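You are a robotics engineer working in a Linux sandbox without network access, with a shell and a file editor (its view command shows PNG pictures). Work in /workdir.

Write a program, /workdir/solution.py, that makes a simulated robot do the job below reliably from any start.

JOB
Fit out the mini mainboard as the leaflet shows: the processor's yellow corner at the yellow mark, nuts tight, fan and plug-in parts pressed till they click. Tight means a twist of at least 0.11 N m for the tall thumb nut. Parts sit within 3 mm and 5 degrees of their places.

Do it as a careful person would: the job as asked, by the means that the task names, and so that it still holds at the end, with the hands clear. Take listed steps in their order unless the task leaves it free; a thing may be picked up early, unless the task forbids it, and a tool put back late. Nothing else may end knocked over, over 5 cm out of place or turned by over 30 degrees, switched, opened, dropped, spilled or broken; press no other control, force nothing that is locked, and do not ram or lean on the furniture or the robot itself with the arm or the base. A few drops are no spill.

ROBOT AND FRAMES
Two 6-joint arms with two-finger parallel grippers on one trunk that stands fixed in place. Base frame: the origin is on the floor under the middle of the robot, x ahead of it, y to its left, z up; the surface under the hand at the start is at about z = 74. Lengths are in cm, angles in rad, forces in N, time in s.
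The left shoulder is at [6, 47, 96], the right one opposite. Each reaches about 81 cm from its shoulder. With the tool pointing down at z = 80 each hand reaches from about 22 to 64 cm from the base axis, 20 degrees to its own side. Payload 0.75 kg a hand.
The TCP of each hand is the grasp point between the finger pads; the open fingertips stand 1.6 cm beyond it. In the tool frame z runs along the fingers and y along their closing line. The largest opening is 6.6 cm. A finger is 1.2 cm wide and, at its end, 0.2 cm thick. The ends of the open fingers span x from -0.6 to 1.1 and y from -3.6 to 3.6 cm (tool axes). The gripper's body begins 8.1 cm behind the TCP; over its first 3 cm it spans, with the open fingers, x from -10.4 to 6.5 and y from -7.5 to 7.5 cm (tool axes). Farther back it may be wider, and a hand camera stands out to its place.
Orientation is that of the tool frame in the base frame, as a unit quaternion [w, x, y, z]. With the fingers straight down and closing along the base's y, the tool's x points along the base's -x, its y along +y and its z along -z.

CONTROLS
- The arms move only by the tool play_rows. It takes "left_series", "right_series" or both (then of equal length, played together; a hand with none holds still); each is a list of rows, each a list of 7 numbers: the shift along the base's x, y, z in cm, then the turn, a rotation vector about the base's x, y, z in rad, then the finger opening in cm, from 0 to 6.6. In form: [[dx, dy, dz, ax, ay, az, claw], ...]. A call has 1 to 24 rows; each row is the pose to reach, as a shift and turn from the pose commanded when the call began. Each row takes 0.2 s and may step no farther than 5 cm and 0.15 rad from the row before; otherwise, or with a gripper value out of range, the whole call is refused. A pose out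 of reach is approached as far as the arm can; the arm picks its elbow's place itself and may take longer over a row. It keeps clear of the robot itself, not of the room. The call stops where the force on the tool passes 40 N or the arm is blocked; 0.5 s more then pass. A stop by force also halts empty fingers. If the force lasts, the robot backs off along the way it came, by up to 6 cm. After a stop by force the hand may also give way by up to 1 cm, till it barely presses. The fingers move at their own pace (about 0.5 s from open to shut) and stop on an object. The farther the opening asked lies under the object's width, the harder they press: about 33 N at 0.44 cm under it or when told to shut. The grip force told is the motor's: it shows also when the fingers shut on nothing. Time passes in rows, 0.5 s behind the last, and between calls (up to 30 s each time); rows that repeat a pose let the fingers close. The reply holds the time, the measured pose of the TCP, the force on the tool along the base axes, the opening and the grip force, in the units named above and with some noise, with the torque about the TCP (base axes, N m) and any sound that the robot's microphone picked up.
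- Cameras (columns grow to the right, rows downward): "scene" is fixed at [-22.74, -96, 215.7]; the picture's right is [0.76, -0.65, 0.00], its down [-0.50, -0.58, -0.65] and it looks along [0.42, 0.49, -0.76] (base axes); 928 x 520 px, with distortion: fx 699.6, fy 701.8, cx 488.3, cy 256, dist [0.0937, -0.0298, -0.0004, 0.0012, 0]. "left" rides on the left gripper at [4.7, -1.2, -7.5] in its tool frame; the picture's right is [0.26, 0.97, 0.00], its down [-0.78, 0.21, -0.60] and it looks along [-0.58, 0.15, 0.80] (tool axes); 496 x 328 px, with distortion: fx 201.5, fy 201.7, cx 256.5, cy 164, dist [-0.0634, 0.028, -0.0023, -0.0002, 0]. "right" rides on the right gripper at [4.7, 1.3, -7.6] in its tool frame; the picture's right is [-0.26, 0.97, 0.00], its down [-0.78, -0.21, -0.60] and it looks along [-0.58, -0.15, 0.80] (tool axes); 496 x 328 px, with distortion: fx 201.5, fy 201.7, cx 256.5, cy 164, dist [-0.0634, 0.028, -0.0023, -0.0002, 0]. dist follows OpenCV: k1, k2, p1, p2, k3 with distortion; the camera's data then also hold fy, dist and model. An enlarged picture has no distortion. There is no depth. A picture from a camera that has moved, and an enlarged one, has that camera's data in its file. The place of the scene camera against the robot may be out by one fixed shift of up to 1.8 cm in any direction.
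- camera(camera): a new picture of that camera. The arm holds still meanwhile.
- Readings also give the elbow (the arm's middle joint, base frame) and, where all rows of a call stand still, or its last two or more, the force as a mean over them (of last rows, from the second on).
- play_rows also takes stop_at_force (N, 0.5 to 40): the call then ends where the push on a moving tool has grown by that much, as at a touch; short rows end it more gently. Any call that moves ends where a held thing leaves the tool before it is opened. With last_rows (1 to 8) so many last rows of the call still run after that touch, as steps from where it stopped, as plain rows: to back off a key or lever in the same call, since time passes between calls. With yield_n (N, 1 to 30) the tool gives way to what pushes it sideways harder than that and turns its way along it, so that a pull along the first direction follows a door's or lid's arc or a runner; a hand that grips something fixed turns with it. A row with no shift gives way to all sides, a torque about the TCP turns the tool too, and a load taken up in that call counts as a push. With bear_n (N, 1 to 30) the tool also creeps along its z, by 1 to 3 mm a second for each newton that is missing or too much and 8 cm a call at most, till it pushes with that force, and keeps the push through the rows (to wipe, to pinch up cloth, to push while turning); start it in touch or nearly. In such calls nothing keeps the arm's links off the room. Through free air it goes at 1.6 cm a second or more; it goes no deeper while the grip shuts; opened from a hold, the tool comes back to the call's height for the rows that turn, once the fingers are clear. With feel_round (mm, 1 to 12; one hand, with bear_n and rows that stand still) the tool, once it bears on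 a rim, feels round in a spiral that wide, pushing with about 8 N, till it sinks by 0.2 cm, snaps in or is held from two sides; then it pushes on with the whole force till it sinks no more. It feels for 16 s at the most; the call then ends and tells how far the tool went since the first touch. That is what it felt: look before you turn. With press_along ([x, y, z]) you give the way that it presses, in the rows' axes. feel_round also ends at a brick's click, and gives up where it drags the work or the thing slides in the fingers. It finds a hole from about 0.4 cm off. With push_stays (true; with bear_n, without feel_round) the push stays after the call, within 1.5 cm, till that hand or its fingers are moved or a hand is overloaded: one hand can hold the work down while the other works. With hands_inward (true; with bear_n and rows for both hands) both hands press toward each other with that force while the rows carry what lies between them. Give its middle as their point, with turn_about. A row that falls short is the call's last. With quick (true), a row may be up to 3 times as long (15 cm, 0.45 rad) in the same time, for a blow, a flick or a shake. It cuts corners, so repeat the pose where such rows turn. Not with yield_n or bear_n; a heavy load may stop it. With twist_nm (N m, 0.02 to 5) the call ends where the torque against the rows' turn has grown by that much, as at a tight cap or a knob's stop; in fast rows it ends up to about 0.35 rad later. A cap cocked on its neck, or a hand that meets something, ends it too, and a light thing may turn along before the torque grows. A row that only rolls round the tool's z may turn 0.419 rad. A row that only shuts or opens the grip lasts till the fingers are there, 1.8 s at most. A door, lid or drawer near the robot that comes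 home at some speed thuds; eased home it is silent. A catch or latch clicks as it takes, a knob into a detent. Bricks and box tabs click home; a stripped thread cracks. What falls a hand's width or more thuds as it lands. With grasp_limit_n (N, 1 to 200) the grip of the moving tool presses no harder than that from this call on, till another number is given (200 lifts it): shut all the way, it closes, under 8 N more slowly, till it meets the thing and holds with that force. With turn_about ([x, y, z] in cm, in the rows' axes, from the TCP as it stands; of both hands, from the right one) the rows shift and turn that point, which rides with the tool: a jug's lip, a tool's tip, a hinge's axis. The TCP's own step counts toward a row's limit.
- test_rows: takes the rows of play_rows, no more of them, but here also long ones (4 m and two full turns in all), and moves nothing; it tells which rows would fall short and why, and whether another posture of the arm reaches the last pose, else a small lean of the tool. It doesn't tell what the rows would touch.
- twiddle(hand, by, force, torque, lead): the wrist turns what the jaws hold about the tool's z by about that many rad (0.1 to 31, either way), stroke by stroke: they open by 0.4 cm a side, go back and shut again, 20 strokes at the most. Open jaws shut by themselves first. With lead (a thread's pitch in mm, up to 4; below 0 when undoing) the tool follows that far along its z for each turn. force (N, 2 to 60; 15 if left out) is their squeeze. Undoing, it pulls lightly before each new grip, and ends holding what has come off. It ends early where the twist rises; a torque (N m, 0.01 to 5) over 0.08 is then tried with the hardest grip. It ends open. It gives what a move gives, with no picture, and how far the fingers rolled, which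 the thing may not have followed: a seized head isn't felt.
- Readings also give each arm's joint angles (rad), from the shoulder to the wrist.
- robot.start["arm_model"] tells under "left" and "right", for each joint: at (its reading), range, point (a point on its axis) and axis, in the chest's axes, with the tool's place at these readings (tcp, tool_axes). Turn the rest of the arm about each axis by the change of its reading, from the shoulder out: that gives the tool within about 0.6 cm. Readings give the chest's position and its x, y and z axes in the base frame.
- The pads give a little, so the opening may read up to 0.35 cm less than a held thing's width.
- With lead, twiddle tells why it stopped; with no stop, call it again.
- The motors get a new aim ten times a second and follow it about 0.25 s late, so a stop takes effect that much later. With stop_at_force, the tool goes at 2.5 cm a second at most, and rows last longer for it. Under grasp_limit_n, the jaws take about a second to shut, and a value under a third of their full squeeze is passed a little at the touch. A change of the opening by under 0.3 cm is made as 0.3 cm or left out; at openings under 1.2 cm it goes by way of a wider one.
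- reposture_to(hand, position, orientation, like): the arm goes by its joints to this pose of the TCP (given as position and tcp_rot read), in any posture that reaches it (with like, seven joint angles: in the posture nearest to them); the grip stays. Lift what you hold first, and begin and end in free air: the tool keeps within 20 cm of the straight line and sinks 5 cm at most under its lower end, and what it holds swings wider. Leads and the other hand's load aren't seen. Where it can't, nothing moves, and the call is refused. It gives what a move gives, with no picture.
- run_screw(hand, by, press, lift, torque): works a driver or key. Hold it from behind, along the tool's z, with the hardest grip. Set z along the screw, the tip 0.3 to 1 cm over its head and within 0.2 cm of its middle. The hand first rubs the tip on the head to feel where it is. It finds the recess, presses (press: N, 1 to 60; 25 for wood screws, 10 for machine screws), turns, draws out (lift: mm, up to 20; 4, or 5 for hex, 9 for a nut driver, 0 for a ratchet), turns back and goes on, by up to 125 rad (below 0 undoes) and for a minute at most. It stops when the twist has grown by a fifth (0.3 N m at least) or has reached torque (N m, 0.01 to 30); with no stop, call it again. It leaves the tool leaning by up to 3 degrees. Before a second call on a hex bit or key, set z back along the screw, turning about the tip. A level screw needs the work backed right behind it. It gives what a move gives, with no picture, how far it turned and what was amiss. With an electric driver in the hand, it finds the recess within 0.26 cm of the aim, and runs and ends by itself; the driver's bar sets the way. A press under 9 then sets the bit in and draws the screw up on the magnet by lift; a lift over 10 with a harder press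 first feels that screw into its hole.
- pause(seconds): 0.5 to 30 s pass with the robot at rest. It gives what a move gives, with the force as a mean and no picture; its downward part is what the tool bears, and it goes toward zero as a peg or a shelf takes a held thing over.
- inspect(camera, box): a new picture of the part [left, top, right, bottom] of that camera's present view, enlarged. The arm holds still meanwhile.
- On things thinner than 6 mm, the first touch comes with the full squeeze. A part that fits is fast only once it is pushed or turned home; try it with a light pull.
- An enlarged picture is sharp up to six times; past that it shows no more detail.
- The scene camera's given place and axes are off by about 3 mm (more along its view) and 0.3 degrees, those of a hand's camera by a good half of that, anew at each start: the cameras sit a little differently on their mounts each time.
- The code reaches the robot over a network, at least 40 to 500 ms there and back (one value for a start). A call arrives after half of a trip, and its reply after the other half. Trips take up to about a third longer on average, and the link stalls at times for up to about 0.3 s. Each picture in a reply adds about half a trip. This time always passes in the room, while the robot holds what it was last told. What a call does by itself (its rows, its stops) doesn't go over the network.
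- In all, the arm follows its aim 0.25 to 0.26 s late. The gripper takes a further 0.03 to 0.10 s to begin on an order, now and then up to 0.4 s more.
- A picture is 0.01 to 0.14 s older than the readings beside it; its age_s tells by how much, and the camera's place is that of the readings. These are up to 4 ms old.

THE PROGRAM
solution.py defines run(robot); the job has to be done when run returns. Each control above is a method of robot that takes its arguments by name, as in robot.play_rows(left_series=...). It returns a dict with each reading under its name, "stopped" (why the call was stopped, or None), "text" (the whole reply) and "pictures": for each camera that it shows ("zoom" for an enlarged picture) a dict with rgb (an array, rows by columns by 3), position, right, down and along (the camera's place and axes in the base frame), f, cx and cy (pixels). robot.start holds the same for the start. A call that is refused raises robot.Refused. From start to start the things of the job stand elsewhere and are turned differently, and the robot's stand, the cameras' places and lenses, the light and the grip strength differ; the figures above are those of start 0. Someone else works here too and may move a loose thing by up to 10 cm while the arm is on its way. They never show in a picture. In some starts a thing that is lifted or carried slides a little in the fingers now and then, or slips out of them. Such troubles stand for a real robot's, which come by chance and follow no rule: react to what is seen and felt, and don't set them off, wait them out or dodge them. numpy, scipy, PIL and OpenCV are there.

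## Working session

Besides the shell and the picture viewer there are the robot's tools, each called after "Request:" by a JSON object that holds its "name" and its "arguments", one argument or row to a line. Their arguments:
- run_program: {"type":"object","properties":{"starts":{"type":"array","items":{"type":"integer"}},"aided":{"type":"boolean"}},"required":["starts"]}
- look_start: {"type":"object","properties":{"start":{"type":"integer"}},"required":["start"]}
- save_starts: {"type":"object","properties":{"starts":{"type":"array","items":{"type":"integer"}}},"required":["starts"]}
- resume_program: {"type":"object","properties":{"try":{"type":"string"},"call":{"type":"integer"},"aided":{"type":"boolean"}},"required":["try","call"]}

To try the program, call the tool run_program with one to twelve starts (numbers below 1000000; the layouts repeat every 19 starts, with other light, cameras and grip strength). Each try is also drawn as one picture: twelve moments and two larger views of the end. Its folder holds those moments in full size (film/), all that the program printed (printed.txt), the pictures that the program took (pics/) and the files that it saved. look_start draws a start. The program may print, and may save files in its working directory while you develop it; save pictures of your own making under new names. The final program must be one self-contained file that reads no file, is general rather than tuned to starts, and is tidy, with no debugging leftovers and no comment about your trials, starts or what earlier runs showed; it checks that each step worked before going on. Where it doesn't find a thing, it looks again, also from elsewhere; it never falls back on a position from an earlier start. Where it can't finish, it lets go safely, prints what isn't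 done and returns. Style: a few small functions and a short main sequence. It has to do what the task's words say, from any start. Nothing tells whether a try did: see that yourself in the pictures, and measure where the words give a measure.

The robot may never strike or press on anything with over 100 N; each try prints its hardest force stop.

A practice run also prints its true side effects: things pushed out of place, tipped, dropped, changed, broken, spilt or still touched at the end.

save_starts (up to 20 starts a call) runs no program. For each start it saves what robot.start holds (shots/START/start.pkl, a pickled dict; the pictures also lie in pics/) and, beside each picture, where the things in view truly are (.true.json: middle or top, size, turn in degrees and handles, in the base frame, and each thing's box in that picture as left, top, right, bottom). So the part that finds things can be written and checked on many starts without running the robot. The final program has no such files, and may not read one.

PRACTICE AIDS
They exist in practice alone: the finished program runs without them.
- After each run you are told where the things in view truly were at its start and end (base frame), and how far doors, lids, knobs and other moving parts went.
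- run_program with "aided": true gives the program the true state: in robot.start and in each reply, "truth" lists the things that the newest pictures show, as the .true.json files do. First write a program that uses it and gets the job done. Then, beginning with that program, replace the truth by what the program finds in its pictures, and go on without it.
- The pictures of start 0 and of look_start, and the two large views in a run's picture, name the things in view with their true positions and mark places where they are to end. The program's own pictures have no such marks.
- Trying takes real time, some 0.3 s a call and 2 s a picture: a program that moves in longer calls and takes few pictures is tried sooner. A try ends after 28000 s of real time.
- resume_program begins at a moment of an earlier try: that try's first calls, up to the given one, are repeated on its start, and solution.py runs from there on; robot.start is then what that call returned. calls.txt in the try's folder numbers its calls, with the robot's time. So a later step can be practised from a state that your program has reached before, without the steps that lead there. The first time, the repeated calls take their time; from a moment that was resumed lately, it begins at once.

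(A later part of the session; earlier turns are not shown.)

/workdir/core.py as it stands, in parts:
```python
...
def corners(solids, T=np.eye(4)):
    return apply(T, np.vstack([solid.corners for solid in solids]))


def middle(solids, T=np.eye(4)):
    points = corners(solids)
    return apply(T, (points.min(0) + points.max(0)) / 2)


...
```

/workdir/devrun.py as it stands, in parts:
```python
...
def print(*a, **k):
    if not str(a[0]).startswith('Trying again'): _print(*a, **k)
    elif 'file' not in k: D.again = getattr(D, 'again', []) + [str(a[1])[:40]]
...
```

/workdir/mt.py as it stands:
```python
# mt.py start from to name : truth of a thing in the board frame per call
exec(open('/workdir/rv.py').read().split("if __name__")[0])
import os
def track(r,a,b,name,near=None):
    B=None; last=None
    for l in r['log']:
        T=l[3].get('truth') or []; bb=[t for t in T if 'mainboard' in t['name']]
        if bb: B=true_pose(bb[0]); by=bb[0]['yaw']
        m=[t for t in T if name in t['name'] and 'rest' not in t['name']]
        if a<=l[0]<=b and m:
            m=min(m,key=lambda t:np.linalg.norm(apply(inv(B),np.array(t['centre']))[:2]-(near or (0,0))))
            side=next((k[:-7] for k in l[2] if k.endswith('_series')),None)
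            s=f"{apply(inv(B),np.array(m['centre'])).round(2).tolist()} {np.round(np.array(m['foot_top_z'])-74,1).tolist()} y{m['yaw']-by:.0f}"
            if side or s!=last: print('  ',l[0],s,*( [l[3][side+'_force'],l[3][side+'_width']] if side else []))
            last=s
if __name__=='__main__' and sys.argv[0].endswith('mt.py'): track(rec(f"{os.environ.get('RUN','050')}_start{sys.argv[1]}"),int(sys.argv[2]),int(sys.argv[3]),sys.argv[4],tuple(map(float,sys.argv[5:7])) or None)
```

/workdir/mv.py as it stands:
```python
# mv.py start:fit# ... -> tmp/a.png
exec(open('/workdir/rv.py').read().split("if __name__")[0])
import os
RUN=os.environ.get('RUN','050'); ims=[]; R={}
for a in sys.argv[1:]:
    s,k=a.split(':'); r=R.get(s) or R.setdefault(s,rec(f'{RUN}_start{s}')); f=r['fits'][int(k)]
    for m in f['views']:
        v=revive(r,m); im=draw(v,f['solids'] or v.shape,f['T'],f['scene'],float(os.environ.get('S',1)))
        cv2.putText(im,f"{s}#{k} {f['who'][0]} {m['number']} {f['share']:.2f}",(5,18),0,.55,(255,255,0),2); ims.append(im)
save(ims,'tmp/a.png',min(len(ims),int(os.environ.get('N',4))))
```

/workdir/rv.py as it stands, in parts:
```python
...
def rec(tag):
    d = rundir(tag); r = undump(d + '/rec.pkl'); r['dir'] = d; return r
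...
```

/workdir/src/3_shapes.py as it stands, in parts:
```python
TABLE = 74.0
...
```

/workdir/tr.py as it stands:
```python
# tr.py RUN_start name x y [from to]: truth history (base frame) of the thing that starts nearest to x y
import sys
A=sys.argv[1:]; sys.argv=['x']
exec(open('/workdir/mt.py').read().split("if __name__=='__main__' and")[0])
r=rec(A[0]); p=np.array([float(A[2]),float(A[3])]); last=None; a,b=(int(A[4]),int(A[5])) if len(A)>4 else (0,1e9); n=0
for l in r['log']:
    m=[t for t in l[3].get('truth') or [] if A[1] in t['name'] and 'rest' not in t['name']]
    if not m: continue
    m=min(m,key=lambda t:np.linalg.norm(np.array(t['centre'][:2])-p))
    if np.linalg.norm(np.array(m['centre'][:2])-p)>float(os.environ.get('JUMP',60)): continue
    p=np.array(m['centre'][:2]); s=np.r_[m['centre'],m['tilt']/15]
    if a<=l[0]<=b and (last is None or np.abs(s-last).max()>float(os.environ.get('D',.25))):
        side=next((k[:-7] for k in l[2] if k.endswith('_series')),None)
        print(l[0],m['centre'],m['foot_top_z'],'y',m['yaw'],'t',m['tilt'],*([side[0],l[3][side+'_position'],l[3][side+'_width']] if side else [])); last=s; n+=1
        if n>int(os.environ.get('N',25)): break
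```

View /workdir/tmp/a.png

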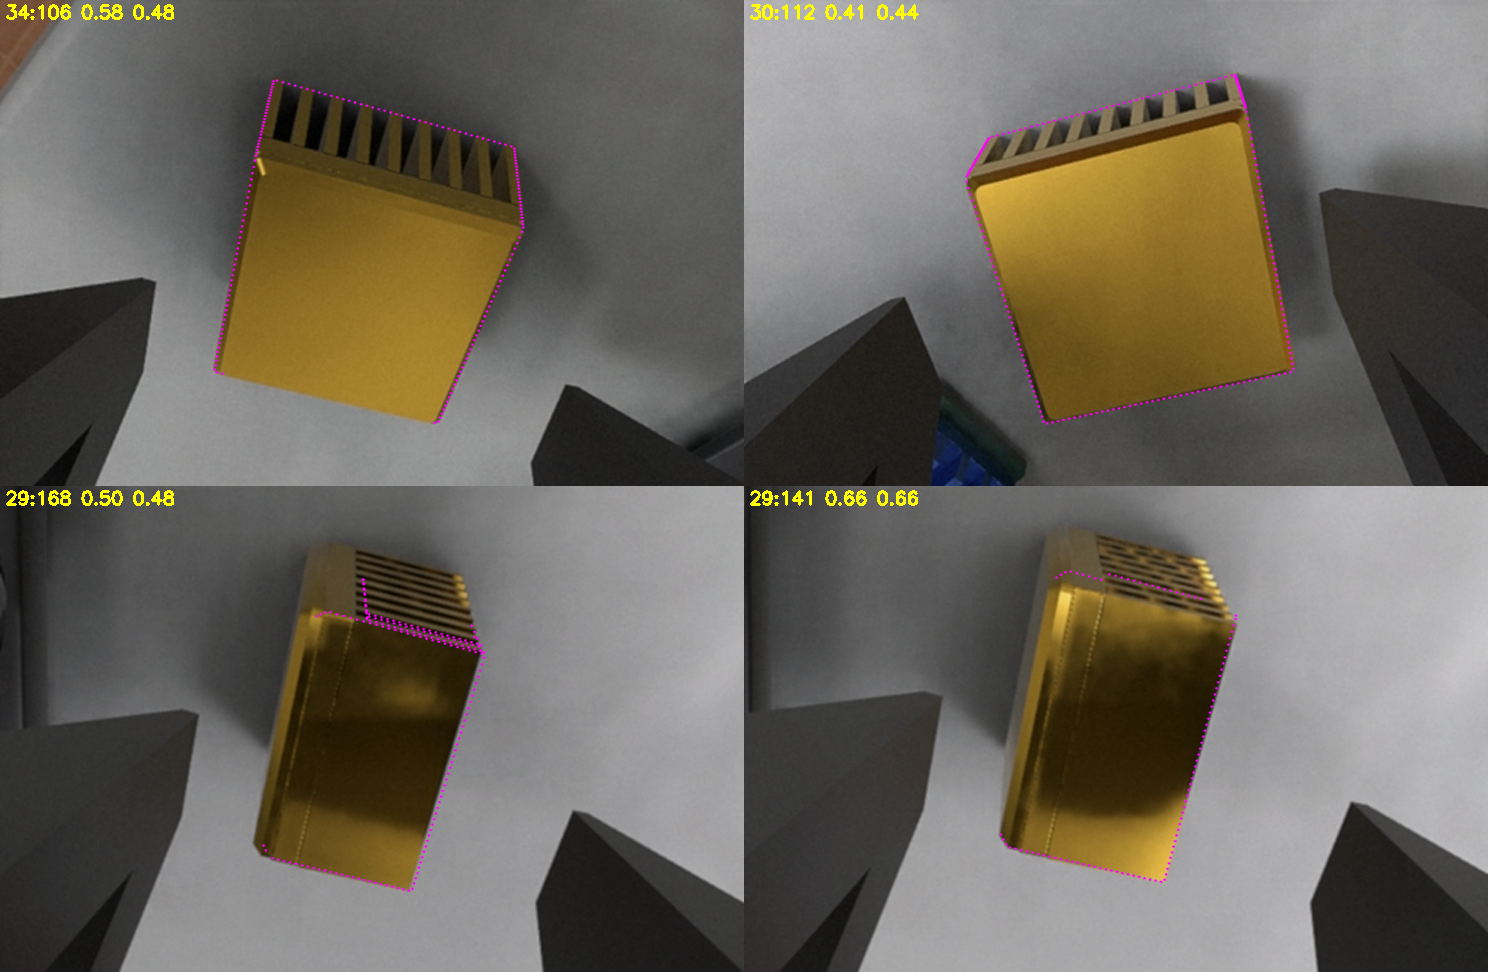

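```bash
cd /workdir; cat src/7_world.py src/9c_main.py; ./lg.sh 062_start24 143 204 | grep -v -E "by_fins|fit_loose" | cut -c1-130 | grep -E "drive|survey|stock|!!" | head -40
```

```text
TILES = [((0, 0), 1), ((0, 0), .4), ((.3, 0), .4), ((.6, 0), .4)]


class Thing:
    """A part or a rack. `T` is its pose on the bench, or in the tool while it is held, or on the board once it is there."""

    def __init__(self, kind, T):
        self.kind, self.solids, self.T = kind, SHAPES[kind], T
        self.width, self.hold, self.origin, self.fast = 0, None, None, False


class World:
    """What is known about the bench."""

    def __init__(self, robot):
        self.hands = [Hand(robot, side) for side in SHOULDERS]
        self.board = self.watched = self.table = pose()  # `watched` is the board as the idle hand sees it
        self.fixed, self.loose, self.mounted, self.due = [], [], [], []
        self.board_lost, self.thing_lost, self.setbacks = False, True, 0

    def other(self, hand):
        return self.hands[hand is self.hands[0]]

    def on_board(self, T):
        return np.abs(apply(inv(self.board), T[:3, 3])[:2]).max() < 9

    def parts(self, board, but=None):
        return [(thing.solids, board @ thing.T) for thing in self.mounted if thing is not but]

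    def scene(self, but=None):
        return [*self.fixed, (BOARD, self.board), *self.parts(self.board, but),
                *((thing.solids, thing.T) for thing in self.loose if thing is not but)]


def register(world, seer, views, board, shift=0., slide=0.):
    """The board's pose as views from one place show it, if the camera may be off by `shift` and the board by `slide`."""
    doubt = np.hstack([spread_about(board, seer.pose, shift, shift / 25), slide * np.diag([1, 1, 0, 0, 0, .08])[:, [0, 1, 5]]])
    return fit(BOARD, board, doubt[:, doubt.any(0)], views, [(BENCH[0], board), *world.parts(board)], 4 + (shift > .3))


def overlook(world, hand, aside):
    """Views of one hand's half of the bench. Those that show the board are set right by it."""
    views = []
    hand.grip(1.2)
    for number in range(len(OUTLOOKS)):
        travel(world, hand, outlook(hand, number, aside))
        new = [hand.snap(*tile) for tile in TILES]
        board, share = register(world, hand, new, levelled(world.board, TABLE), .4, .2)
        for view in new if share > .6 else ():
            right = levelled(world.board, TABLE) @ inv(board)
            view.T, view.covers = right @ view.T, [(solids, right @ T) for solids, T in view.covers]
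        views += new
    travel(world, hand, hand.home)
    return views


def furnish(world, views):
    """Finds the bench's edges and the leaflet on its stand."""
    world.table = find_table(views[::len(TILES)])
    leaflet = world.table @ pose(X * 30.2)
    for doubt, some in (((1.5, 2.5, 0, 0, 0, .03), views[::len(TILES)]), ((.5, .5, 0, 0, 0, .01), views)):
        leaflet, _ = fit(SHAPES['leaflet'], leaflet, np.array(doubt), some, [BENCH], 5)
    world.fixed = [([box(TABLE_DEPTH / 2, 0, TABLE_DEPTH / 2 - 1.2, TABLE_HALF - 1.2, -2, -.3, (1, 1, 1))], world.table),
                   ([box(TABLE_DEPTH + 3, 0, 3, 90, 0, 80)], world.table), (hidden(SHAPES['leaflet'], .4), leaflet)]


def take_stock(world, views):
    """Finds the racks and all parts that aren't on the board yet."""
    before, world.loose = world.loose, []
    backdrops = [Backdrop(view, world.scene()) for view in views]
    area = apply(world.table, grid(np.arange(0, TABLE_DEPTH, CELL), np.arange(-TABLE_HALF, TABLE_HALF, CELL), [0])[:, :, 0])
    kinds = [step.kind for step in world.due if step not in world.mounted] + ['memory rack', 'peg rack', 'stand']
    for kind in sorted(kinds, key=list(LIES).index):
        hints = [thing.T for thing in before if thing.kind == kind]
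        hints += [thing.T @ hint for thing in world.loose for hint in HINTS.get((thing.kind, kind), ())]
        T, share = find(backdrops, kind, area, world.scene(), hints)
        if share > .38 and (share > .6 or not world.on_board(T)):
            world.loose.append(Thing(kind, T))
            for backdrop in backdrops:
                backdrop.add([(SHAPES[kind], T)])


def survey(world):
    aside = CHANCE.uniform(-2, 2, 3) * bool(world.fixed)
    views = [view for hand in world.hands for view in overlook(world, hand, aside)]
    if not world.fixed:
        furnish(world, views)
    take_stock(world, views)
    world.thing_lost = False
def steps(board):
    """The leaflet's steps: each part with its seat on the board. The studs farthest from the robot come first."""
    studs = sorted(STUDS, key=lambda stud: -apply(board, np.r_[stud, 0])[0])
    seats = [('processor', SOCKET, 1.5), ('heat sink', (2.6, -6.2), 1.5), ('drive', (-3.6, -6.2), 1.5),
             ('radio', (-7.2, 1.2), 1.6), *(('spacer', stud, 1.36) for stud in studs), ('cooler', SOCKET, 2.1),
             *(('nut', stud, 2.72) for stud in studs), ('fan', SOCKET, 4.89), *(('memory', (x, .8), 1.5) for x in SLOTS)]
    return [Thing(kind, pose((*at, height))) for kind, at, height in seats]


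def fit_part(world, step):
    """Brings a part to its seat, by way of stops on the bench if need be, and makes it fast."""
    for _ in range(6):
        if step in world.mounted:
            break
        hand = next((hand for hand in world.hands if hand.held), None)
        if world.thing_lost and not hand:
            survey(world)
        stale = bool(hand) and world.setbacks > 0
        hand = hand or fetch(world, step)
        route = Route(world, step)
        at_seat, place = route.put(hand, stale)
        if at_seat:
            seat = step.T @ min(turns(PARTS[step.kind].fold), key=lambda twin: angle(world.board @ step.T @ twin, place))
            (plug if step.kind == 'memory' else insert)(world, hand, step, seat)
        elif place is None:
            hand_over(world, hand, route)
        else:
            lay_down(world, hand, place)
    if step not in world.mounted:
        raise Setback(f"the {step.kind} didn't get to its seat")
    if step.kind == 'nut':
        tighten(world, step)
    elif PARTS[step.kind].clicks:
        click_in(world, step)


def withdraw(world):
    """Frees the fingers of all but a part that they carry. That is lifted, and an empty hand goes home."""
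    for hand in world.hands:
        hand.push(0 * Z)
        if hand.held and abs(hand.width - hand.held.width) > .3:
            hand.held, world.thing_lost = None, True
        if not hand.held:
            hand.grip(hand.width + PLAY)
    for hand in world.hands:
        if hand.held and not world.board_lost:
            hand.go(shifted(hand.pose, Z * 3), .8)
            hand.swing(shifted(hand.pose, Z * 2))
        else:
            park(world, hand)
            hand.swing(hand.home)


def persist(world, task, *arguments):
    """Tries a task again after each setback, from a clean state. Tells whether it got done."""
    for world.setbacks in range(8):
        try:
            if world.setbacks:
                withdraw(world)
            if world.board_lost:
                relocate(world)
            task(world, *arguments)
            return True
        except (Setback, world.hands[0].robot.Refused) as setback:
            print('Trying again, because', setback)
    return False


def relocate(world):
    """Finds the board anew with a free hand."""
    hand = next(hand for hand in world.hands if not hand.held)
    parts = [Solid(apply(T, s.corners), s.colour, s.sides) for solids, T in world.parts(np.eye(4)) for s in solids]
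    world.board, world.board_lost = locate_board(hand, parts), False
    hand.swing(hand.home)


def prepare(world):
    world.board = calibrate(world.hands)
    world.due = steps(world.board)


def finish(world):
    """Puts down whatever is still held, and takes the hands away."""
    for hand in world.hands:
        if hand.held:
            lay_down(world, hand, hand.held.origin)
        park(world, hand)


def run(robot):
    world = World(robot)
    if not persist(world, prepare):
        return print("Nothing is done: the board wasn't found.")
    while world.due and persist(world, fit_part, world.due[0]):
        world.due.pop(0)
    persist(world, finish)
    print('Not done: ' + ', '.join(step.kind for step in world.due) if world.due else 'The board is fitted out.')
[145] ====== fit_part drive cpu 72 10:05:59
[145] survey 
[199] stock memory<41.89 -19.34 74.61 y101 t0> memory<42.67 -23.51 74.61 y101 t0> peg rack<56.49 -24.26 74.10 y1 t0> memory rack<4
[199] fetch drive
[199] hover drive
[201] review right drive
[202] fit#99 fit_about drive [202] share 0.38 moved [-0.09 -0.21 0.05] [0.0 0.3 -0.2]
[202] fit#100 fit_about drive [202] share 0.52 moved [-0.71 -0.39 0.08] [0.3 1.7 5.0]
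[202] fit#101 fit_about drive [202] share 0.41 moved [-0.09 -1.06 0.23] [-0.5 1.3 -0.7]
[202] fit#102 fit_about drive [202] share 0.41 moved [0.83 -0.2 0.03] [-0.6 -0.4 -1.2]
[202] fit#103 fit_about drive [202] share 0.48 moved [-0.03 0.64 -0.17] [0.6 -1.0 1.5]
[203] !! review Setback the drive isn't where it was seen
```

```bash
cd /workdir; cat src/9b_seat.py
```

```text
def close_views(world, hand, solids, seat):
    """Close views of a part, held or on its seat, from both hands. They are set by the board, in the working hand's frame."""
    watcher, wide = world.other(hand), follow_board(world, hand)
    frame = corners(hidden(solids, .4), world.board @ seat)
    if hand.held:
        frame = np.vstack([frame, corners(hidden(solids, .3), hand.pose @ hand.held.T)])
    own, side = sight(world, hand, hand, frame), sight(world, watcher, hand, apply(world.watched @ inv(world.board), frame))
    board, share = register(world, hand, [sight(world, hand, hand, corners(BOARD[:1], world.board)), own], world.board, .12)
    world.board = board if share > .45 else world.board
    side.T = world.board @ inv(register(world, watcher, [wide, side], world.watched, .12)[0]) @ side.T
    for view in (own, side) if hand.held else ():
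        view.covers.pop()
    return [own, side]


def misplacement(solids, seat, T):
    """How far a part's foot stands aside of its seat, and how far above or below their places its corners are at most."""
    points = corners(solids)
    d = apply(inv(seat) @ T, points) - points
    return np.linalg.norm(d[points[:, 2] < .01, :2], axis=1).max(), np.abs(d[:, 2]).max()


def inspect(world, hand, step, height):
    """Measures how high a part stands over its seat. One that is off its seat counts as loose again."""
    views, seat = close_views(world, hand, step.solids, step.T), world.board @ step.T
    T, share = fit(step.solids, shifted(seat, Z * height), np.array([.1, .1, .15, .03, .03, .02]), views,
                   [(BENCH[0], world.board), *world.scene(step)], 5)
    aside, lift = misplacement(step.solids, seat, T)
    wrong_way = step.kind == 'processor' and yellowness(views, T) < .1
    amiss = share < .3 or aside > .25 or lift > PARTS[step.kind].rest + .09 or wrong_way
    if (share > .5 and aside > .45 and step.kind != 'nut') if step.fast else amiss:
        world.mounted.remove(step)
        step.fast = False
        world.loose.append(Thing(step.kind, T))
        raise Setback(f"the {step.kind} doesn't sit on its seat")
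    return (inv(seat) @ T)[2, 3]


def outward(hand, T):
    return spin(Z, hand.bearing(T[:3, 3] - WRIST * T[:3, 2])) @ X


def peck(hand, goal, part, short, toe=np.eye(4)):
    """Lines the held part's toe up over its goal, by the joints that swing it sideways, and dips it with the others.

    It comes down `short` of the goal, since the soft arm slides outward on what it meets. Gives the miss."""
    T, still = goal @ inv(hand.held.T), [0, 3, 5]
    goal, held, out = goal @ toe, hand.held.T @ toe, outward(hand, T)
    across, reach = np.cross(Z, out), min(np.abs(corners(hand.held.solids)[:, :2]).max(), 3) * (part.fold < 24)
    start, end = (hand.joints(shifted(T, Z * (part.rim + up) - out * (short + up / 4.5))) for up in (.45, 0))
    start[still] = end[still]
    above, bias = hand.true(start), np.zeros(2)
    if np.abs(hand.settle(above, .15)).max() > .5:
        raise Setback(f"the {hand.held.kind} didn't get to its place over the seat")
    for again in range(8):
        end[still] = hand.q[still]
        landing = hand.true(end) @ held
        miss = np.array([across @ (landing - goal)[:3, 3], offset(goal, landing)[5]])
        if np.hypot(*miss * (1, reach)) < .035:
            break
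        bias -= .4 * miss * bool(again)
        aim = goal @ pose(turn=Z * bias[1]) @ inv(goal) @ shifted(above, across * bias[0])
        hand.play([hand.joints(shifted(aim, (across + Z) * back)) for back in (.6, .6, .48, .36, .24, .12, 0)])
    start[still] = end[still] = hand.q[still]
    hand.play(list(np.linspace(start, end + (end - start) * (part.rim - part.inside + .2) / .45, 5)[1:]))
    return (hand.pose @ held - goal)[:3, 3]


def press(hand, forces, T):
    """Pushes straight down on the spot of pose T, harder and harder, till something clicks or gives way. Tells if it clicked."""
    hand.heard, height = False, hand.pose[2, 3]
    for force in forces:
        if not hand.heard and hand.pose[2, 3] > height - .7:
            hand.push(-Z * force, shifted(T, Z * (hand.pose - T)[2, 3]))
    return hand.heard


def fingertips(hand):
    """Where the fingertips lie on the held part."""
    return apply(inv(hand.held.T) @ FINGERS, Z * TIP)


def tuck(hand, goal, short):
    """Sets one end of a memory module, its toe, into the slot and slides it up to the slot's end. Tells if it seems in.

    The toe is the end nearer to the grip, or else the far one, unless the arm is nearly stretched."""
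    along, part, far = fingertips(hand)[1], PARTS['memory'], goal[:3, 1] @ outward(hand, goal @ inv(hand.held.T))
    way = np.sign(along if abs(along) > .5 else far * (hand.q[2] - .62))
    toe, slant = pose(Y * way * 6.65), pose(turn=-X * way * .055)
    miss = peck(hand, goal @ toe @ pose(-Y * way * .45) @ slant @ inv(toe), part, short, toe)
    if miss[2] > .1:
        hand.rub(-4.5 * goal[:3, 0] * np.sign(miss @ goal[:3, 0]))
    if ((hand.pose @ hand.held.T - goal) @ toe)[2, 3] > part.inside:
        return False
    hand.go(goal @ toe @ pose((0, way * .15, .1)) @ slant @ inv(hand.held.T @ toe), .12)
    hand.push(4 * way * goal[:3, 1] - 6 * Z)
    hand.push(-7 * Z)
    return True


def held_off(world, hand, seat):
    """Looks how far the held part is aside of its seat and above it."""
    seen = fit_held(world, hand, close_views(world, hand, hand.held.solids, seat))
    return misplacement(hand.held.solids, world.board @ seat, hand.pose @ hand.held.T) if seen else (np.inf, np.inf)


def sunk_in(world, hand, seat, part):
    """Takes a part that seems to have entered farther in, and tells whether it truly is in."""
    if part.free:
        hand.wanted = hand.q
        hand.go(shifted(world.board @ seat @ inv(hand.held.T), Z * part.free), .3)
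        miss = (hand.pose @ hand.held.T - world.board @ seat)[:3, 3]
        return miss[2] < (part.free + part.inside) / 2 and np.hypot(*miss[:2]) < .5
    hand.push(-Z * (10 if part.clicks else 5))
    hand.push(-Z * 3)
    aside, lift = held_off(world, hand, seat)
    return aside < .16 and lift < part.inside + .03


def line_up(world, hand, seat, height, carried):
    """Holds the part over its seat and measures how it lies in the fingers, once more if that has changed much."""
    for _ in range(3):
        before = hand.held.T
        hand.go(shifted(world.board @ seat @ inv(before), Z * height), 1)
        seen = fit_held(world, hand, close_views(world, hand, hand.held.solids, seat), carried)
        if seen and np.linalg.norm((hand.held.T - before)[:3, 3]) < .5:
            return
        carried = True
    raise Setback(f"it isn't clear how the {hand.held.kind} lies in the fingers")


def tries_at(world, hand, step, seat, count, looks):
    """Brings the held part over its seat. Gives goals and shortfalls for pecks, spread ever wider, with a new look at times."""
    rim = PARTS[step.kind].rim
    approach(world, hand, shifted(world.board @ seat @ inv(hand.held.T), Z * (rim + 6)))
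    for attempt in range(count):
        if attempt % looks == 0:
            line_up(world, hand, seat, rim + 1.1, attempt == 0)
        else:
            follow_board(world, hand)
        spread = CHANCE.normal(size=3) * np.minimum(attempt * np.array([.01, .01, .02]), .05)
        yield shifted(world.board @ seat, spread * (1, 1, 0)), .07 + spread[2]
    raise Setback(f"the {step.kind} didn't go in")


def insert(world, hand, step, seat):
    """Feels the held part into its seat and lets it go there."""
    part = PARTS[step.kind]
    for goal, short in tries_at(world, hand, step, seat, 12, 3):
        hand.heard = False
        if peck(hand, goal, part, short)[2] < part.inside + .05 * (not part.free) and sunk_in(world, hand, seat, part):
            let_go(hand)
            world.mounted.append(step)
            step.fast = hand.heard
            return inspect(world, hand, step, part.rest / 2)


def stands(world, hand, seat):
    """Eases the grip on a memory module and tells whether it stands in its slot by itself. If not, it is gripped again."""
    thing = hand.held
    for opening in (0, 1.05):
        T = hand.pose @ thing.T
        hand.grip(opening)
        thing.T = inv(hand.pose) @ T
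        aside, _ = held_off(world, hand, seat)
        miss = offset(world.board @ seat, hand.pose @ thing.T)
        if aside > .2 or miss[2] > .48 or abs(miss[4]) > .05:
            hand.grip(0)
            return False
    return True


def straightened(world, hand, seat):
    """Looks whether the module's toe is in the slot, and swings its heel over it. Gives the tool's pose for that, or None."""
    for _ in range(3):
        seen = fit_held(world, hand, close_views(world, hand, hand.held.solids, seat))
        miss = offset(world.board @ seat, hand.pose @ hand.held.T)
        toe, heel = sorted((miss[:3] + np.cross(miss[3:], Y * end) for end in (-6.65, 6.65)), key=lambda end: end[2])
        if not seen or abs(toe[0]) > .22 or abs(toe[1]) > .3:
            break
        T = nudged(world.board @ seat, miss * (0, 1, 1, 1, 0, 0)) @ inv(hand.held.T)
        if toe[2] + abs(heel[0]) < .42:
            return T
        hand.push(-8 * Z, T)


def plug(world, hand, step, seat):
    """Presses a memory module into its slot till it clicks. One that is held too badly for that is left in it, to be taken anew."""
    for goal, short in tries_at(world, hand, step, seat, 8, 1):
        T = straightened(world, hand, seat) if tuck(hand, goal, short) else None
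        if T is None:
            continue
        if press(hand, (12, 17, 21, 25), T):
            let_go(hand, 4)
            world.mounted.append(step)
            return inspect(world, hand, step, 0)
        hand.push(-5 * Z)
        _, along, depth = fingertips(hand)
        if (abs(along) > 1.5 or depth < 1.1) and stands(world, hand, seat):
            return world.loose.append(let_go(hand, 0))


def click_in(world, step):
    """Presses on a part with the fingertips till it clicks."""
    hand, tool = best_press(world, step)
    aside = CHANCE.normal(size=3) * np.ptp(corners(step.solids), axis=0) * (.05, .05, 0) * bool(world.setbacks)
    approach(world, hand, shifted(world.board @ step.T @ tool, Z * 2.5))
    hand.grip(0)
    T = world.board @ step.T @ shifted(tool, aside)
    hand.settle(shifted(T, Z * (PARTS[step.kind].rest + .5)), .08)
    hand.heard = False
    hand.go(T, .25)
    clicked = hand.heard or press(hand, (10, 17, 22, 26, 30, 33), T)
    step.fast |= clicked
    hand.push(0 * Z)
    hand.go(shifted(T, Z * 3.5))
    hand.grip(4)
    if inspect(world, hand, step, 0) > (.2 if clicked else .1 if step.fast else .05):
        raise Setback(f"the {step.kind} didn't click")


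def stroke(hand, poses, squeeze):
    """Grips the nut, turns it through the poses, lets go and turns back. Gives the twist at the end of the turn."""
    path, slack = list(hand.joints(poses)), .2 if squeeze == FULL_SQUEEZE else .3
    if np.linalg.norm(hand.pose[:3, 3] - poses[0, :3, 3]) > slack and np.abs(hand.settle(poses[0], slack * .65)).max() > .35:
        raise Setback("the fingers didn't get to the nut")
    hand.grip(0, squeeze)
    if hand.width < 1.6:
        raise Setback("the nut wasn't gripped")
    hand.play([*path[1:-1:2], path[-1]], quick=True)
    twist = abs(hand.reply[hand.side + '_torque'][2])
    hand.grip(NUT_OPENING)
    hand.play([*path[-2:0:-2], path[0]], quick=True)
    return twist


def screw(world, hand, step, tools, height, turn, squeeze):
    """Turns a nut by so many rad, stroke by stroke. Gives the last twist and the nut's height as it is seen afterwards."""
    tools = tools[:17] if squeeze == FULL_SQUEEZE else tools
    sweep = (len(tools) - 1) * 2 * np.pi / 48
    hand.settle(shifted(world.board @ step.T @ tools[0], Z * (height + 1.4)), .15)
    for count in range(int(np.ceil(turn / sweep))):
        if count % (1 if squeeze == FULL_SQUEEZE else 4) == 0 < count:
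            follow_board(world, hand)
        height = max(height - sweep * PITCH / 2 / np.pi, 0)
        twist = stroke(hand, shifted(world.board @ step.T @ tools, Z * height), squeeze)
        step.fast = True
    hand.go(shifted(world.board @ step.T @ tools[0], Z * 3))
    return twist, max(inspect(world, hand, step, height), 0)


def tighten(world, step):
    """Runs a nut down with a light grip, which can't drag the board. Then turns it with the hardest one till the fingers slide."""
    hand, tools = best_stroke(world, step)
    approach(world, hand, shifted(world.board @ step.T @ tools[0], Z * 3))
    hand.grip(NUT_OPENING)
    height, squeeze, spare = max(inspect(world, hand, step, .3), 0), LIGHT_SQUEEZE, 0
    for _ in range(9):
        due, before = height / PITCH * 2 * np.pi, height
        if height < .07:
            squeeze = FULL_SQUEEZE
        turn = min(due + 4, 22)
        twist, height = screw(world, hand, step, tools, height, turn, squeeze)
        if squeeze == FULL_SQUEEZE:
            spare = max(spare + turn - due * (not spare), 0)
            if height < .12 and spare > (3 if twist > .125 else 11):
                return
        elif turn > due or before - height < .06:
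            squeeze = FULL_SQUEEZE
    raise Setback("the nut didn't go down")
```

```bash
cd /workdir; export RUN=062; grep -n -E "DROP|!!|plug|lay_down|hand_over|GAVE|fetch mem|tuck|held_off|stands" runs/062_start21/log.txt | cut -c1-130 | head -50; grep -E "fit_held|fit_about memory" runs/062_start21/log.txt | grep -v by_fins | cut -c1-120 | sed -n '1,4p;24,28p'; cat t72.py | head -30
```

```text
60:[112 148s] fetch memory
81:[120 186s]  fit#42 fetch memory [120] share 0.79 moved [-0.0, 0.01, -0.0] [0.0, 0.0, 0.0]
87:[126 201s] DROP [ 0.06  0.56  0.83 78.85]
116:[182 264s] fetch memory
135:[190 289s]  fit#63 fetch memory [190] share 0.77 moved [-0.01, 0.01, -0.0] [0.0, -0.0, 0.0]
141:[195 298s] hand_over right
151:[206 324s] plug left memory <5.00 0.80 1.50 y180 t0>
180:[224 358s]  tuck left <53.21 1.11 75.49 y87 t0> 0.070 -> True
202:[246 384s]  tuck left <53.25 1.10 75.49 y87 t0> 0.095 -> True
224:[267 409s]  tuck left <53.32 1.08 75.49 y87 t0> 0.149 -> True
254:[294 444s]  tuck left <53.41 1.05 75.47 y87 t0> 0.082 -> True
271:[309 463s]  tuck left <53.41 1.07 75.48 y88 t0> 0.078 -> True
317:[343 504s]  tuck left <53.49 0.97 75.50 y88 t0> 0.113 -> True
331:[352 514s]  stands left <5.00 0.80 1.50 y180 t0>
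343:[361 519s]   = stands True
347:[364 527s] fetch memory
367:[376 548s]  fit#178 fetch memory [376] share 0.65 moved [0.0, -0.01, 0.0] [-0.0, -0.0, 0.0]
373:[386 563s] plug left memory <5.00 0.80 1.50 y180 t0>
430:[405 583s]   !! line_up Setback it isn't clear how the memory lies in the fingers
437:[412 599s] plug left memory <5.00 0.80 1.50 y180 t0>
494:[431 619s]   !! line_up Setback it isn't clear how the memory lies in the fingers
501:[438 635s] plug left memory <5.00 0.80 1.50 y180 t0>
558:[457 655s]   !! line_up Setback it isn't clear how the memory lies in the fingers
564:[463 670s] GAVE UP memory
566:[463 670s]  lay_down left <53.73 0.84 74.60 y88 t0>
[115 180s]    fit#37 fit_about memory [115] share 0.91 moved [-0.05, -0.07, -0.05] [0.1, -0.0, 0.2]
[185 283s]    fit#58 fit_about memory [185] share 0.89 moved [-0.15, -0.24, -0.09] [0.4, -0.0, 0.0]
[215 335s]   fit#69 fit_about memory [213, 214] share 0.58 moved [0.09, -0.02, 0.04] [-0.8, -0.0, 0.0]
[215 335s]   fit#70 fit_about memory [213, 214] share 0.51 moved [0.1, 0.0, 0.6] [-0.9, -0.0, 0.0]
[276 413s]   fit#114 fit_about memory [274, 275] share 0.33 moved [0.02, -0.02, 0.01] [-0.2, -0.0, 0.1]
[286 425s]   fit#118 fit_about memory [284, 285] share 0.59 moved [-0.03, -0.01, 0.21] [-0.2, -0.0, 0.0]
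[298 444s]   fit#122 fit_about memory [296, 297] share 0.33 moved [0.02, -0.02, 0.04] [-1.4, -0.0, 0.0]
[303 448s]   fit#126 fit_about memory [301, 302] share 0.61 moved [-0.0, -0.01, 0.07] [-1.4, -0.0, 0.0]
[313 463s]   fit#130 fit_about memory [311, 312] share 0.47 moved [-0.0, -0.01, 0.01] [-0.9, -0.0, 0.0]
exec(open('/workdir/rv.py').read().split("if __name__")[0])
import re
for s in sys.argv[2:]:
    tag=f'{sys.argv[1]}_start{s}'; r=rec(tag); W=r['world']; H={h.side:h for h in W.hands}
    for l in open(f'/workdir/runs/{tag}/log.txt'):
        m=re.match(r'\[(\d+) .*settle (\w+) .* 0.090 -> (.*)',l)
        if m and max(map(abs,eval(m[3])))>.13:
            n=int(m[1]); h=H[m[2]]
            P=[p for p in r['plays'] if n-9<=p['n']<=n]
            print(s,n,'q',P[-1]['q'].round(2))
            for p in P[1::2]:
                print('   ',(h.true(p['q'])-h.true(p['path'][-1]))[:3,3].round(2),((p['q']-p['path'][-1])*1e3).round(0),(p['trim']*1e3).round(0))
```

```bash
cd /workdir; export RUN=062; sed -n '150,180p;373,385p' runs/062_start21/log.txt | grep -v -E "register" | cut -c1-140; python3 mv.py 21:69 21:114 21:178 21:188 21:212
```

```text
[206 324s] put left False -> (True <53.27 1.21 75.50 y87 t0>)
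[206 324s] plug left memory <5.00 0.80 1.50 y180 t0>
[207 328s]  travel left <52.00 1.20 85.55 y176 t31> -> None
[208 332s]  travel right <35.08 -13.56 94.84 y-134 t34> -> None
[210 332s]  line_up left <5.00 0.80 1.50 y180 t0> 1.610 True
[215 335s]   fit#69 fit_about memory [213, 214] share 0.58 moved [0.09, -0.02, 0.04] [-0.8, -0.0, 0.0]
[215 335s]   fit#70 fit_about memory [213, 214] share 0.51 moved [0.1, 0.0, 0.6] [-0.9, -0.0, 0.0]
[215 335s]   fit#71 fit_about memory [213, 214] share 0.57 moved [0.65, -0.08, 0.06] [-0.8, -0.0, 0.1]
[215 335s]   fit#72 fit_about memory [213, 214] share 0.56 moved [-0.47, 0.03, 0.03] [-0.8, -0.0, 0.0]
[215 335s]   fit#73 fit_about memory [213, 214] share 0.35 moved [0.01, -0.01, 0.03] [-0.9, -0.0, 0.0]
[215 335s]   fit#74 fit_about memory [213, 214] share 0.31 moved [-0.03, 0.0, 0.05] [-0.6, -0.0, 0.0]
[215 335s]   fit#75 fit_about memory [213, 214] share 0.34 moved [0.09, -0.02, 0.03] [-0.9, -0.0, -0.0]
[215 335s]   fit#76 fit_about memory [213, 214] share 0.31 moved [0.02, -0.01, 0.06] [-0.6, -0.0, 0.0]
[215 335s]   fit#77 fit_about memory [213, 214] share 0.31 moved [0.05, -0.01, 0.03] [-1.0, -0.0, 0.0]
[215 335s]   fit#78 fit_about memory [213, 214] share 0.33 moved [-0.02, -0.01, 0.07] [-0.6, -0.0, 0.0]
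[215 335s]   fit#79 fit_about memory [213, 214] share 0.26 moved [0.05, -0.01, 0.02] [-1.1, -0.0, -0.0]
[215 335s]   fit#80 fit_about memory [213, 214] share 0.35 moved [-0.09, -0.0, 0.07] [-0.7, -0.1, 0.0]
[215 335s]   fit#81 fit_about memory [213, 214] share 0.26 moved [0.12, -0.02, 0.02] [-1.1, -0.0, -0.0]
[215 335s]   fit#82 fit_about memory [213, 214] share 0.36 moved [-0.05, -0.0, 0.08] [-0.5, -0.0, 0.0]
[215 335s]  fingertips left -> [0.019, 0.791, 2.096]
[216 341s]  settle left <52.05 1.32 80.44 y177 t34> 0.150 -> [-0.116, -0.025, -0.142]
[220 350s]  peck left <53.64 1.08 75.85 y87 t3> 0.070 <0.00 6.65 0.00 y0 t0> -> [-0.021, -0.019, 0.234]
[221 354s]  rub [0.248, 4.493, 0.007] moved [0.24, -0.02, -0.02]
[223 357s]  push [-3.994, 0.22, -5.998] moved [-0.02, 0.09, -0.08] [0.62, -4.98, 2.24] slant -3.1 read [2.5, 0.5, 6.1] 
[224 358s]  push [-0.0, -0.0, -7.0] moved [0.06, 0.09, -0.12] [0.65, -4.9, 2.11] slant -2.7 read [-2.8, 4.3, 6.6] 
[224 358s]  tuck left <53.21 1.11 75.49 y87 t0> 0.070 -> True
[386 563s] plug left memory <5.00 0.80 1.50 y180 t0>
[387 565s]  travel left <51.70 0.97 85.27 y-2 t33> -> None
[388 568s]  travel right <34.80 -13.80 94.84 y-134 t34> -> None
[390 568s]  line_up left <5.00 0.80 1.50 y180 t0> 1.610 True
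[395 571s]   fit#184 fit_about memory [393, 394] share 0.24 moved [-0.13, -0.07, 0.49] [-2.2, -0.0, -0.1]
[395 571s]   fit#185 fit_about memory [393, 394] share 0.12 moved [-0.07, 0.01, 0.04] [-1.0, 0.0, -0.0]
[395 571s]   fit#186 fit_about memory [393, 394] share 0.12 moved [0.0, -0.08, 0.4] [-4.0, -0.0, -0.1]
[395 571s]   fit#187 fit_about memory [393, 394] share 0.26 moved [0.43, -0.12, 0.5] [-1.8, -0.0, -0.1]
```

View /workdir/tmp/a.png

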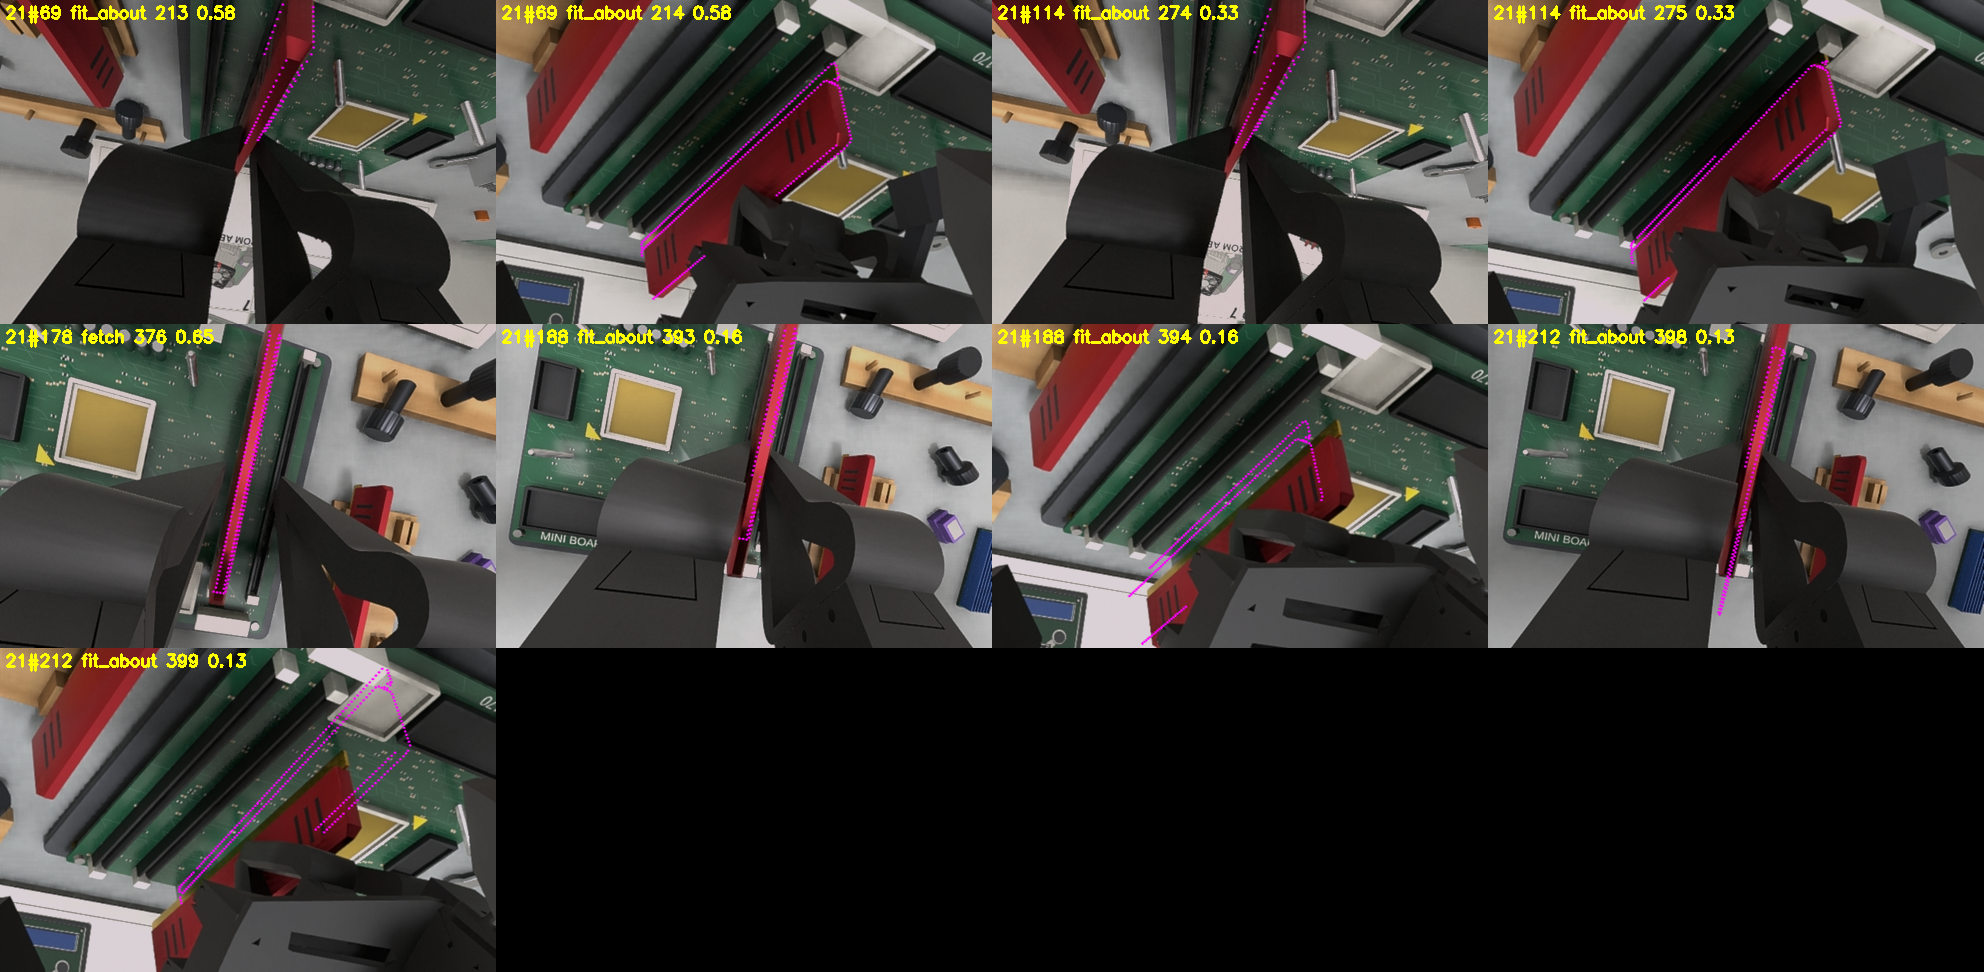

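```bash
cd /workdir; export RUN=062; python3 tr.py 062_start21 memory 53 1 | sed -n '1,60p' | cut -c1-110 | awk '$1>195' | head -40; sed -n '317,372p' runs/062_start21/log.txt | grep -v -E "register|by_fins|travel" | cut -c1-130
```

```text
[343 504s]  tuck left <53.49 0.97 75.50 y88 t0> 0.113 -> True
[343 504s]  straightened left <5.00 0.80 1.50 y180 t0>
[347 504s]   fit#159 fit_about memory [345, 346] share 0.44 moved [-0.0, -0.01, -0.02] [-0.9, -0.0, 0.1]
[347 504s]   = straightened <52.41 1.03 78.60 y178 t31>
[348 509s]  push [-0.0, -0.0, -12.0] moved [0.06, -0.12, -0.19] [0.73, -4.97, 1.9] slant -3.6 read [-4.4, 4.8, 16.1] 
[349 510s]  push [-0.0, -0.0, -17.0] moved [-0.02, -0.04, -0.08] [0.71, -5.01, 1.82] slant -3.6 read [0.3, -1.6, 18.9] 
[350 512s]  push [-0.0, -0.0, -21.0] moved [0.0, 0.01, -0.01] [0.72, -5.0, 1.82] slant -3.8 read [3.5, -4.1, 23.0] 
[351 513s]  push [-0.0, -0.0, -25.0] moved [-0.0, -0.01, -0.01] [0.71, -5.02, 1.8] slant -3.7 read [-1.1, 1.9, 28.7] 
[351 513s]  press left (12 17 21 25) <52.41 1.03 78.60 y178 t31> -> False
[352 514s]  push [-0.0, -0.0, -5.0] moved [-0.0, 0.02, 0.02] [0.71, -4.99, 1.82] slant -3.5 read [-4.0, 6.4, 4.9] 
[352 514s]  fingertips left -> [0.01, 0.655, 0.963]
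[352 514s]  stands left <5.00 0.80 1.50 y180 t0>
[356 514s]   fit#163 fit_about memory [354, 355] share 0.48 moved [-0.0, 0.0, 0.03] [2.1, -0.0, 0.1]
[356 514s]   misplacement () <53.57 0.97 75.49 y88 t0> <53.64 1.03 75.81 y88 t1> -> (0.126 0.470)
[357 519s]   grip left 1.05 -> 1.08 0.1
[361 519s]   fit#167 fit_about memory [359, 360] share 0.52 moved [-0.0, 0.01, 0.04] [0.5, -0.2, 0.1]
[361 519s]   misplacement () <53.56 1.00 75.48 y88 t0> <53.60 1.09 75.82 y88 t1> -> (0.153 0.419)
[361 519s]   = stands True
[362 523s]  push [0.0, 0.0, 0.0] moved [0.07, -0.1, 0.26] [0.72, -5.05, 2.1] slant -1.0 read [-5.1, 5.3, 0.9] 
[363 525s]  grip left 1.49 -> 1.49 0.0
[364 527s]  let_go left 0 -> memory
[364 527s] fetch memory
[364 527s]  hover memory
[368 540s]   grip left 3.68 -> 3.69 0.1
[368 540s]   review left memory
[369 540s]    fit#169 fit_loose memory [369] share 0.89 moved [0.07, -0.0, 0.02] [0.2, 0.1, -0.4]
[369 540s]    fit#170 fit_loose memory [369] share 0.89 moved [0.0, 0.0, -0.0] [0.0, 0.0, 0.0]
[369 540s]    fit#171 fit_loose memory rack [369] share 0.83 moved [0.17, -0.07, -0.0] [-0.0, -0.0, 0.2]
[369 540s]    fit#172 fit_loose memory rack [369] share 0.83 moved [-0.01, 0.02, -0.0] [0.0, -0.1, 0.3]
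[369 540s]    fit#173 fit_about memory [369] share 0.93 moved [0.02, 0.0, -0.18] [0.3, -0.2, -0.2]
[370 540s]    fit#174 fit_loose memory [369, 370] share 0.94 moved [0.0, 0.01, -0.01] [-0.1, -0.4, -0.0]
[370 540s]    fit#175 fit_loose memory [369, 370] share 0.88 moved [0.04, -0.14, 0.0] [0.0, -0.0, -0.1]
[370 540s]    = review 
[370 540s]   = hover (left memory <0.00 1.93 3.37 y-90 t33>)
[371 543s]  grip left 2.38 -> 2.39 0.0
[375 548s]  settle left <51.77 0.92 80.18 y-2 t33> 0.200 -> [-0.07, -0.141, 0.002]
[376 548s]  fit#176 fit_loose memory [370, 376] share 0.77 moved [0.02, -0.01, 0.07] [0.0, 0.1, -0.0]
[376 548s]  fit#177 fit_loose memory [370, 376] share 0.77 moved [-0.0, -0.01, 0.0] [-0.0, 0.0, 0.0]
[376 548s]  fit#178 fetch memory [376] share 0.65 moved [0.0, -0.01, 0.0] [-0.0, -0.0, 0.0]
[376 548s]  straddle left <51.80 0.90 77.98 y-2 t33> 1.102
[384 559s]   settle left <51.80 0.90 77.98 y-2 t33> 0.090 -> [-0.068, 0.146, -0.152]
[385 561s]  grip left 0 -> 0.59 33.0
[386 563s]  = fetch left
[386 563s] put left False -> (True <53.68 0.90 75.50 y88 t0>)
```

```bash
cd /workdir; cat > t78.py <<'E'
exec(open('/workdir/rv.py').read().split("if __name__")[0])
from multiprocessing import Pool
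def one(tag):
    r=rec(tag); out=[]; F=[(k,f) for k,f in enumerate(r['fits']) if f['who'][0]=='fit_loose']
    for (k,a),(j,b) in zip(F[::2],F[1::2]):
        if a['kind']!=b['kind']: print('odd',tag,k); break
        s=a['solids']; d=middle(s,a['T'])[2]-middle(s,b['start'])[2]; low=corners(s,a['T'])[:,2].min()-TABLE
        if max(a['share'],b['share'])>.55 and (d>.45 or low<-.25): out.append((tag[9:],k,a['kind'],a['who'][1][:5],round(d,2),round(low,2),round(a['share'],2),round(b['share'],2)))
    return len(F)//2,out
R=Pool(8).map(one,[d.split('/')[-1] for d in glob.glob(f'/workdir/runs/{sys.argv[1]}_start*')])
print(sum(n for n,_ in R))
for _,o in R:
    for x in o: print(*x)
E
python3 t78.py 060 | head -50
```

```text
1006
111 362 memory rack revie -0.27 -0.41 0.87 0.85
111 364 nut revie -0.34 -0.27 0.97 0.63
112 377 cooler revie -0.26 -0.27 0.55 0.59
112 386 spacer fetch -0.3 -0.3 0.77 0.67
112 660 memory rack revie -0.26 -0.26 0.85 0.79
112 711 fan ident -0.36 -0.37 1.0 1.0
112 713 fan fetch -0.38 -0.42 0.78 0.72
102 81 heat sink fetch -0.33 -0.33 0.78 0.59
102 366 nut ident -0.26 -0.27 0.96 0.92
102 368 nut fetch -0.29 -0.3 0.87 0.71
102 375 memory rack revie -0.37 -0.39 0.87 0.74
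102 427 memory rack revie -0.53 -0.56 0.92 0.8
102 469 nut ident -0.35 -0.34 0.92 0.83
102 471 nut fetch -0.7 -0.71 0.76 0.52
102 542 memory rack revie -0.65 -0.68 0.95 0.77
102 565 memory rack revie -0.64 -0.65 0.74 0.93
100 626 memory rack revie -0.4 -0.42 0.88 0.74
96 468 nut ident -0.15 -0.37 0.65 0.41
109 527 memory rack revie -0.33 -0.34 0.82 0.72
109 669 memory rack revie -0.28 -0.28 0.86 0.86
113 484 nut revie -0.37 -0.38 0.83 0.8
113 487 nut ident -0.32 -0.32 0.83 0.84
113 531 memory rack revie -0.36 -0.38 0.76 0.68
113 700 memory rack revie -0.38 -0.47 0.86 0.79
107 100 heat sink ident 1.85 1.84 0.9 0
107 108 heat sink fetch 1.74 1.73 0.79 0
107 274 fan revie -0.26 -0.27 0.93 0.93
107 318 fan revie -0.27 -0.27 0.92 0.92
107 474 peg rack revie -0.3 -0.31 0.98 0.97
107 476 memory rack revie -0.32 -0.42 0.8 0.76
107 692 memory rack revie -0.25 -0.29 0.9 0.89
110 64 memory rack revie -0.19 -0.41 0.84 0.66
110 640 memory rack revie -0.34 -0.36 0.96 0.8
110 663 memory rack revie -0.41 -0.43 0.94 0.86
95 70 nut revie -0.1 -0.31 0.78 0.76
95 372 nut ident -0.1 -0.37 0.92 0.62
95 381 memory rack revie -0.27 -0.29 0.84 0.77
95 450 memory rack revie -0.34 -0.4 0.88 0.7
95 511 memory rack revie -0.44 -0.54 1.0 0.69
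95 554 nut fetch -0.3 -0.31 0.63 0.63
```

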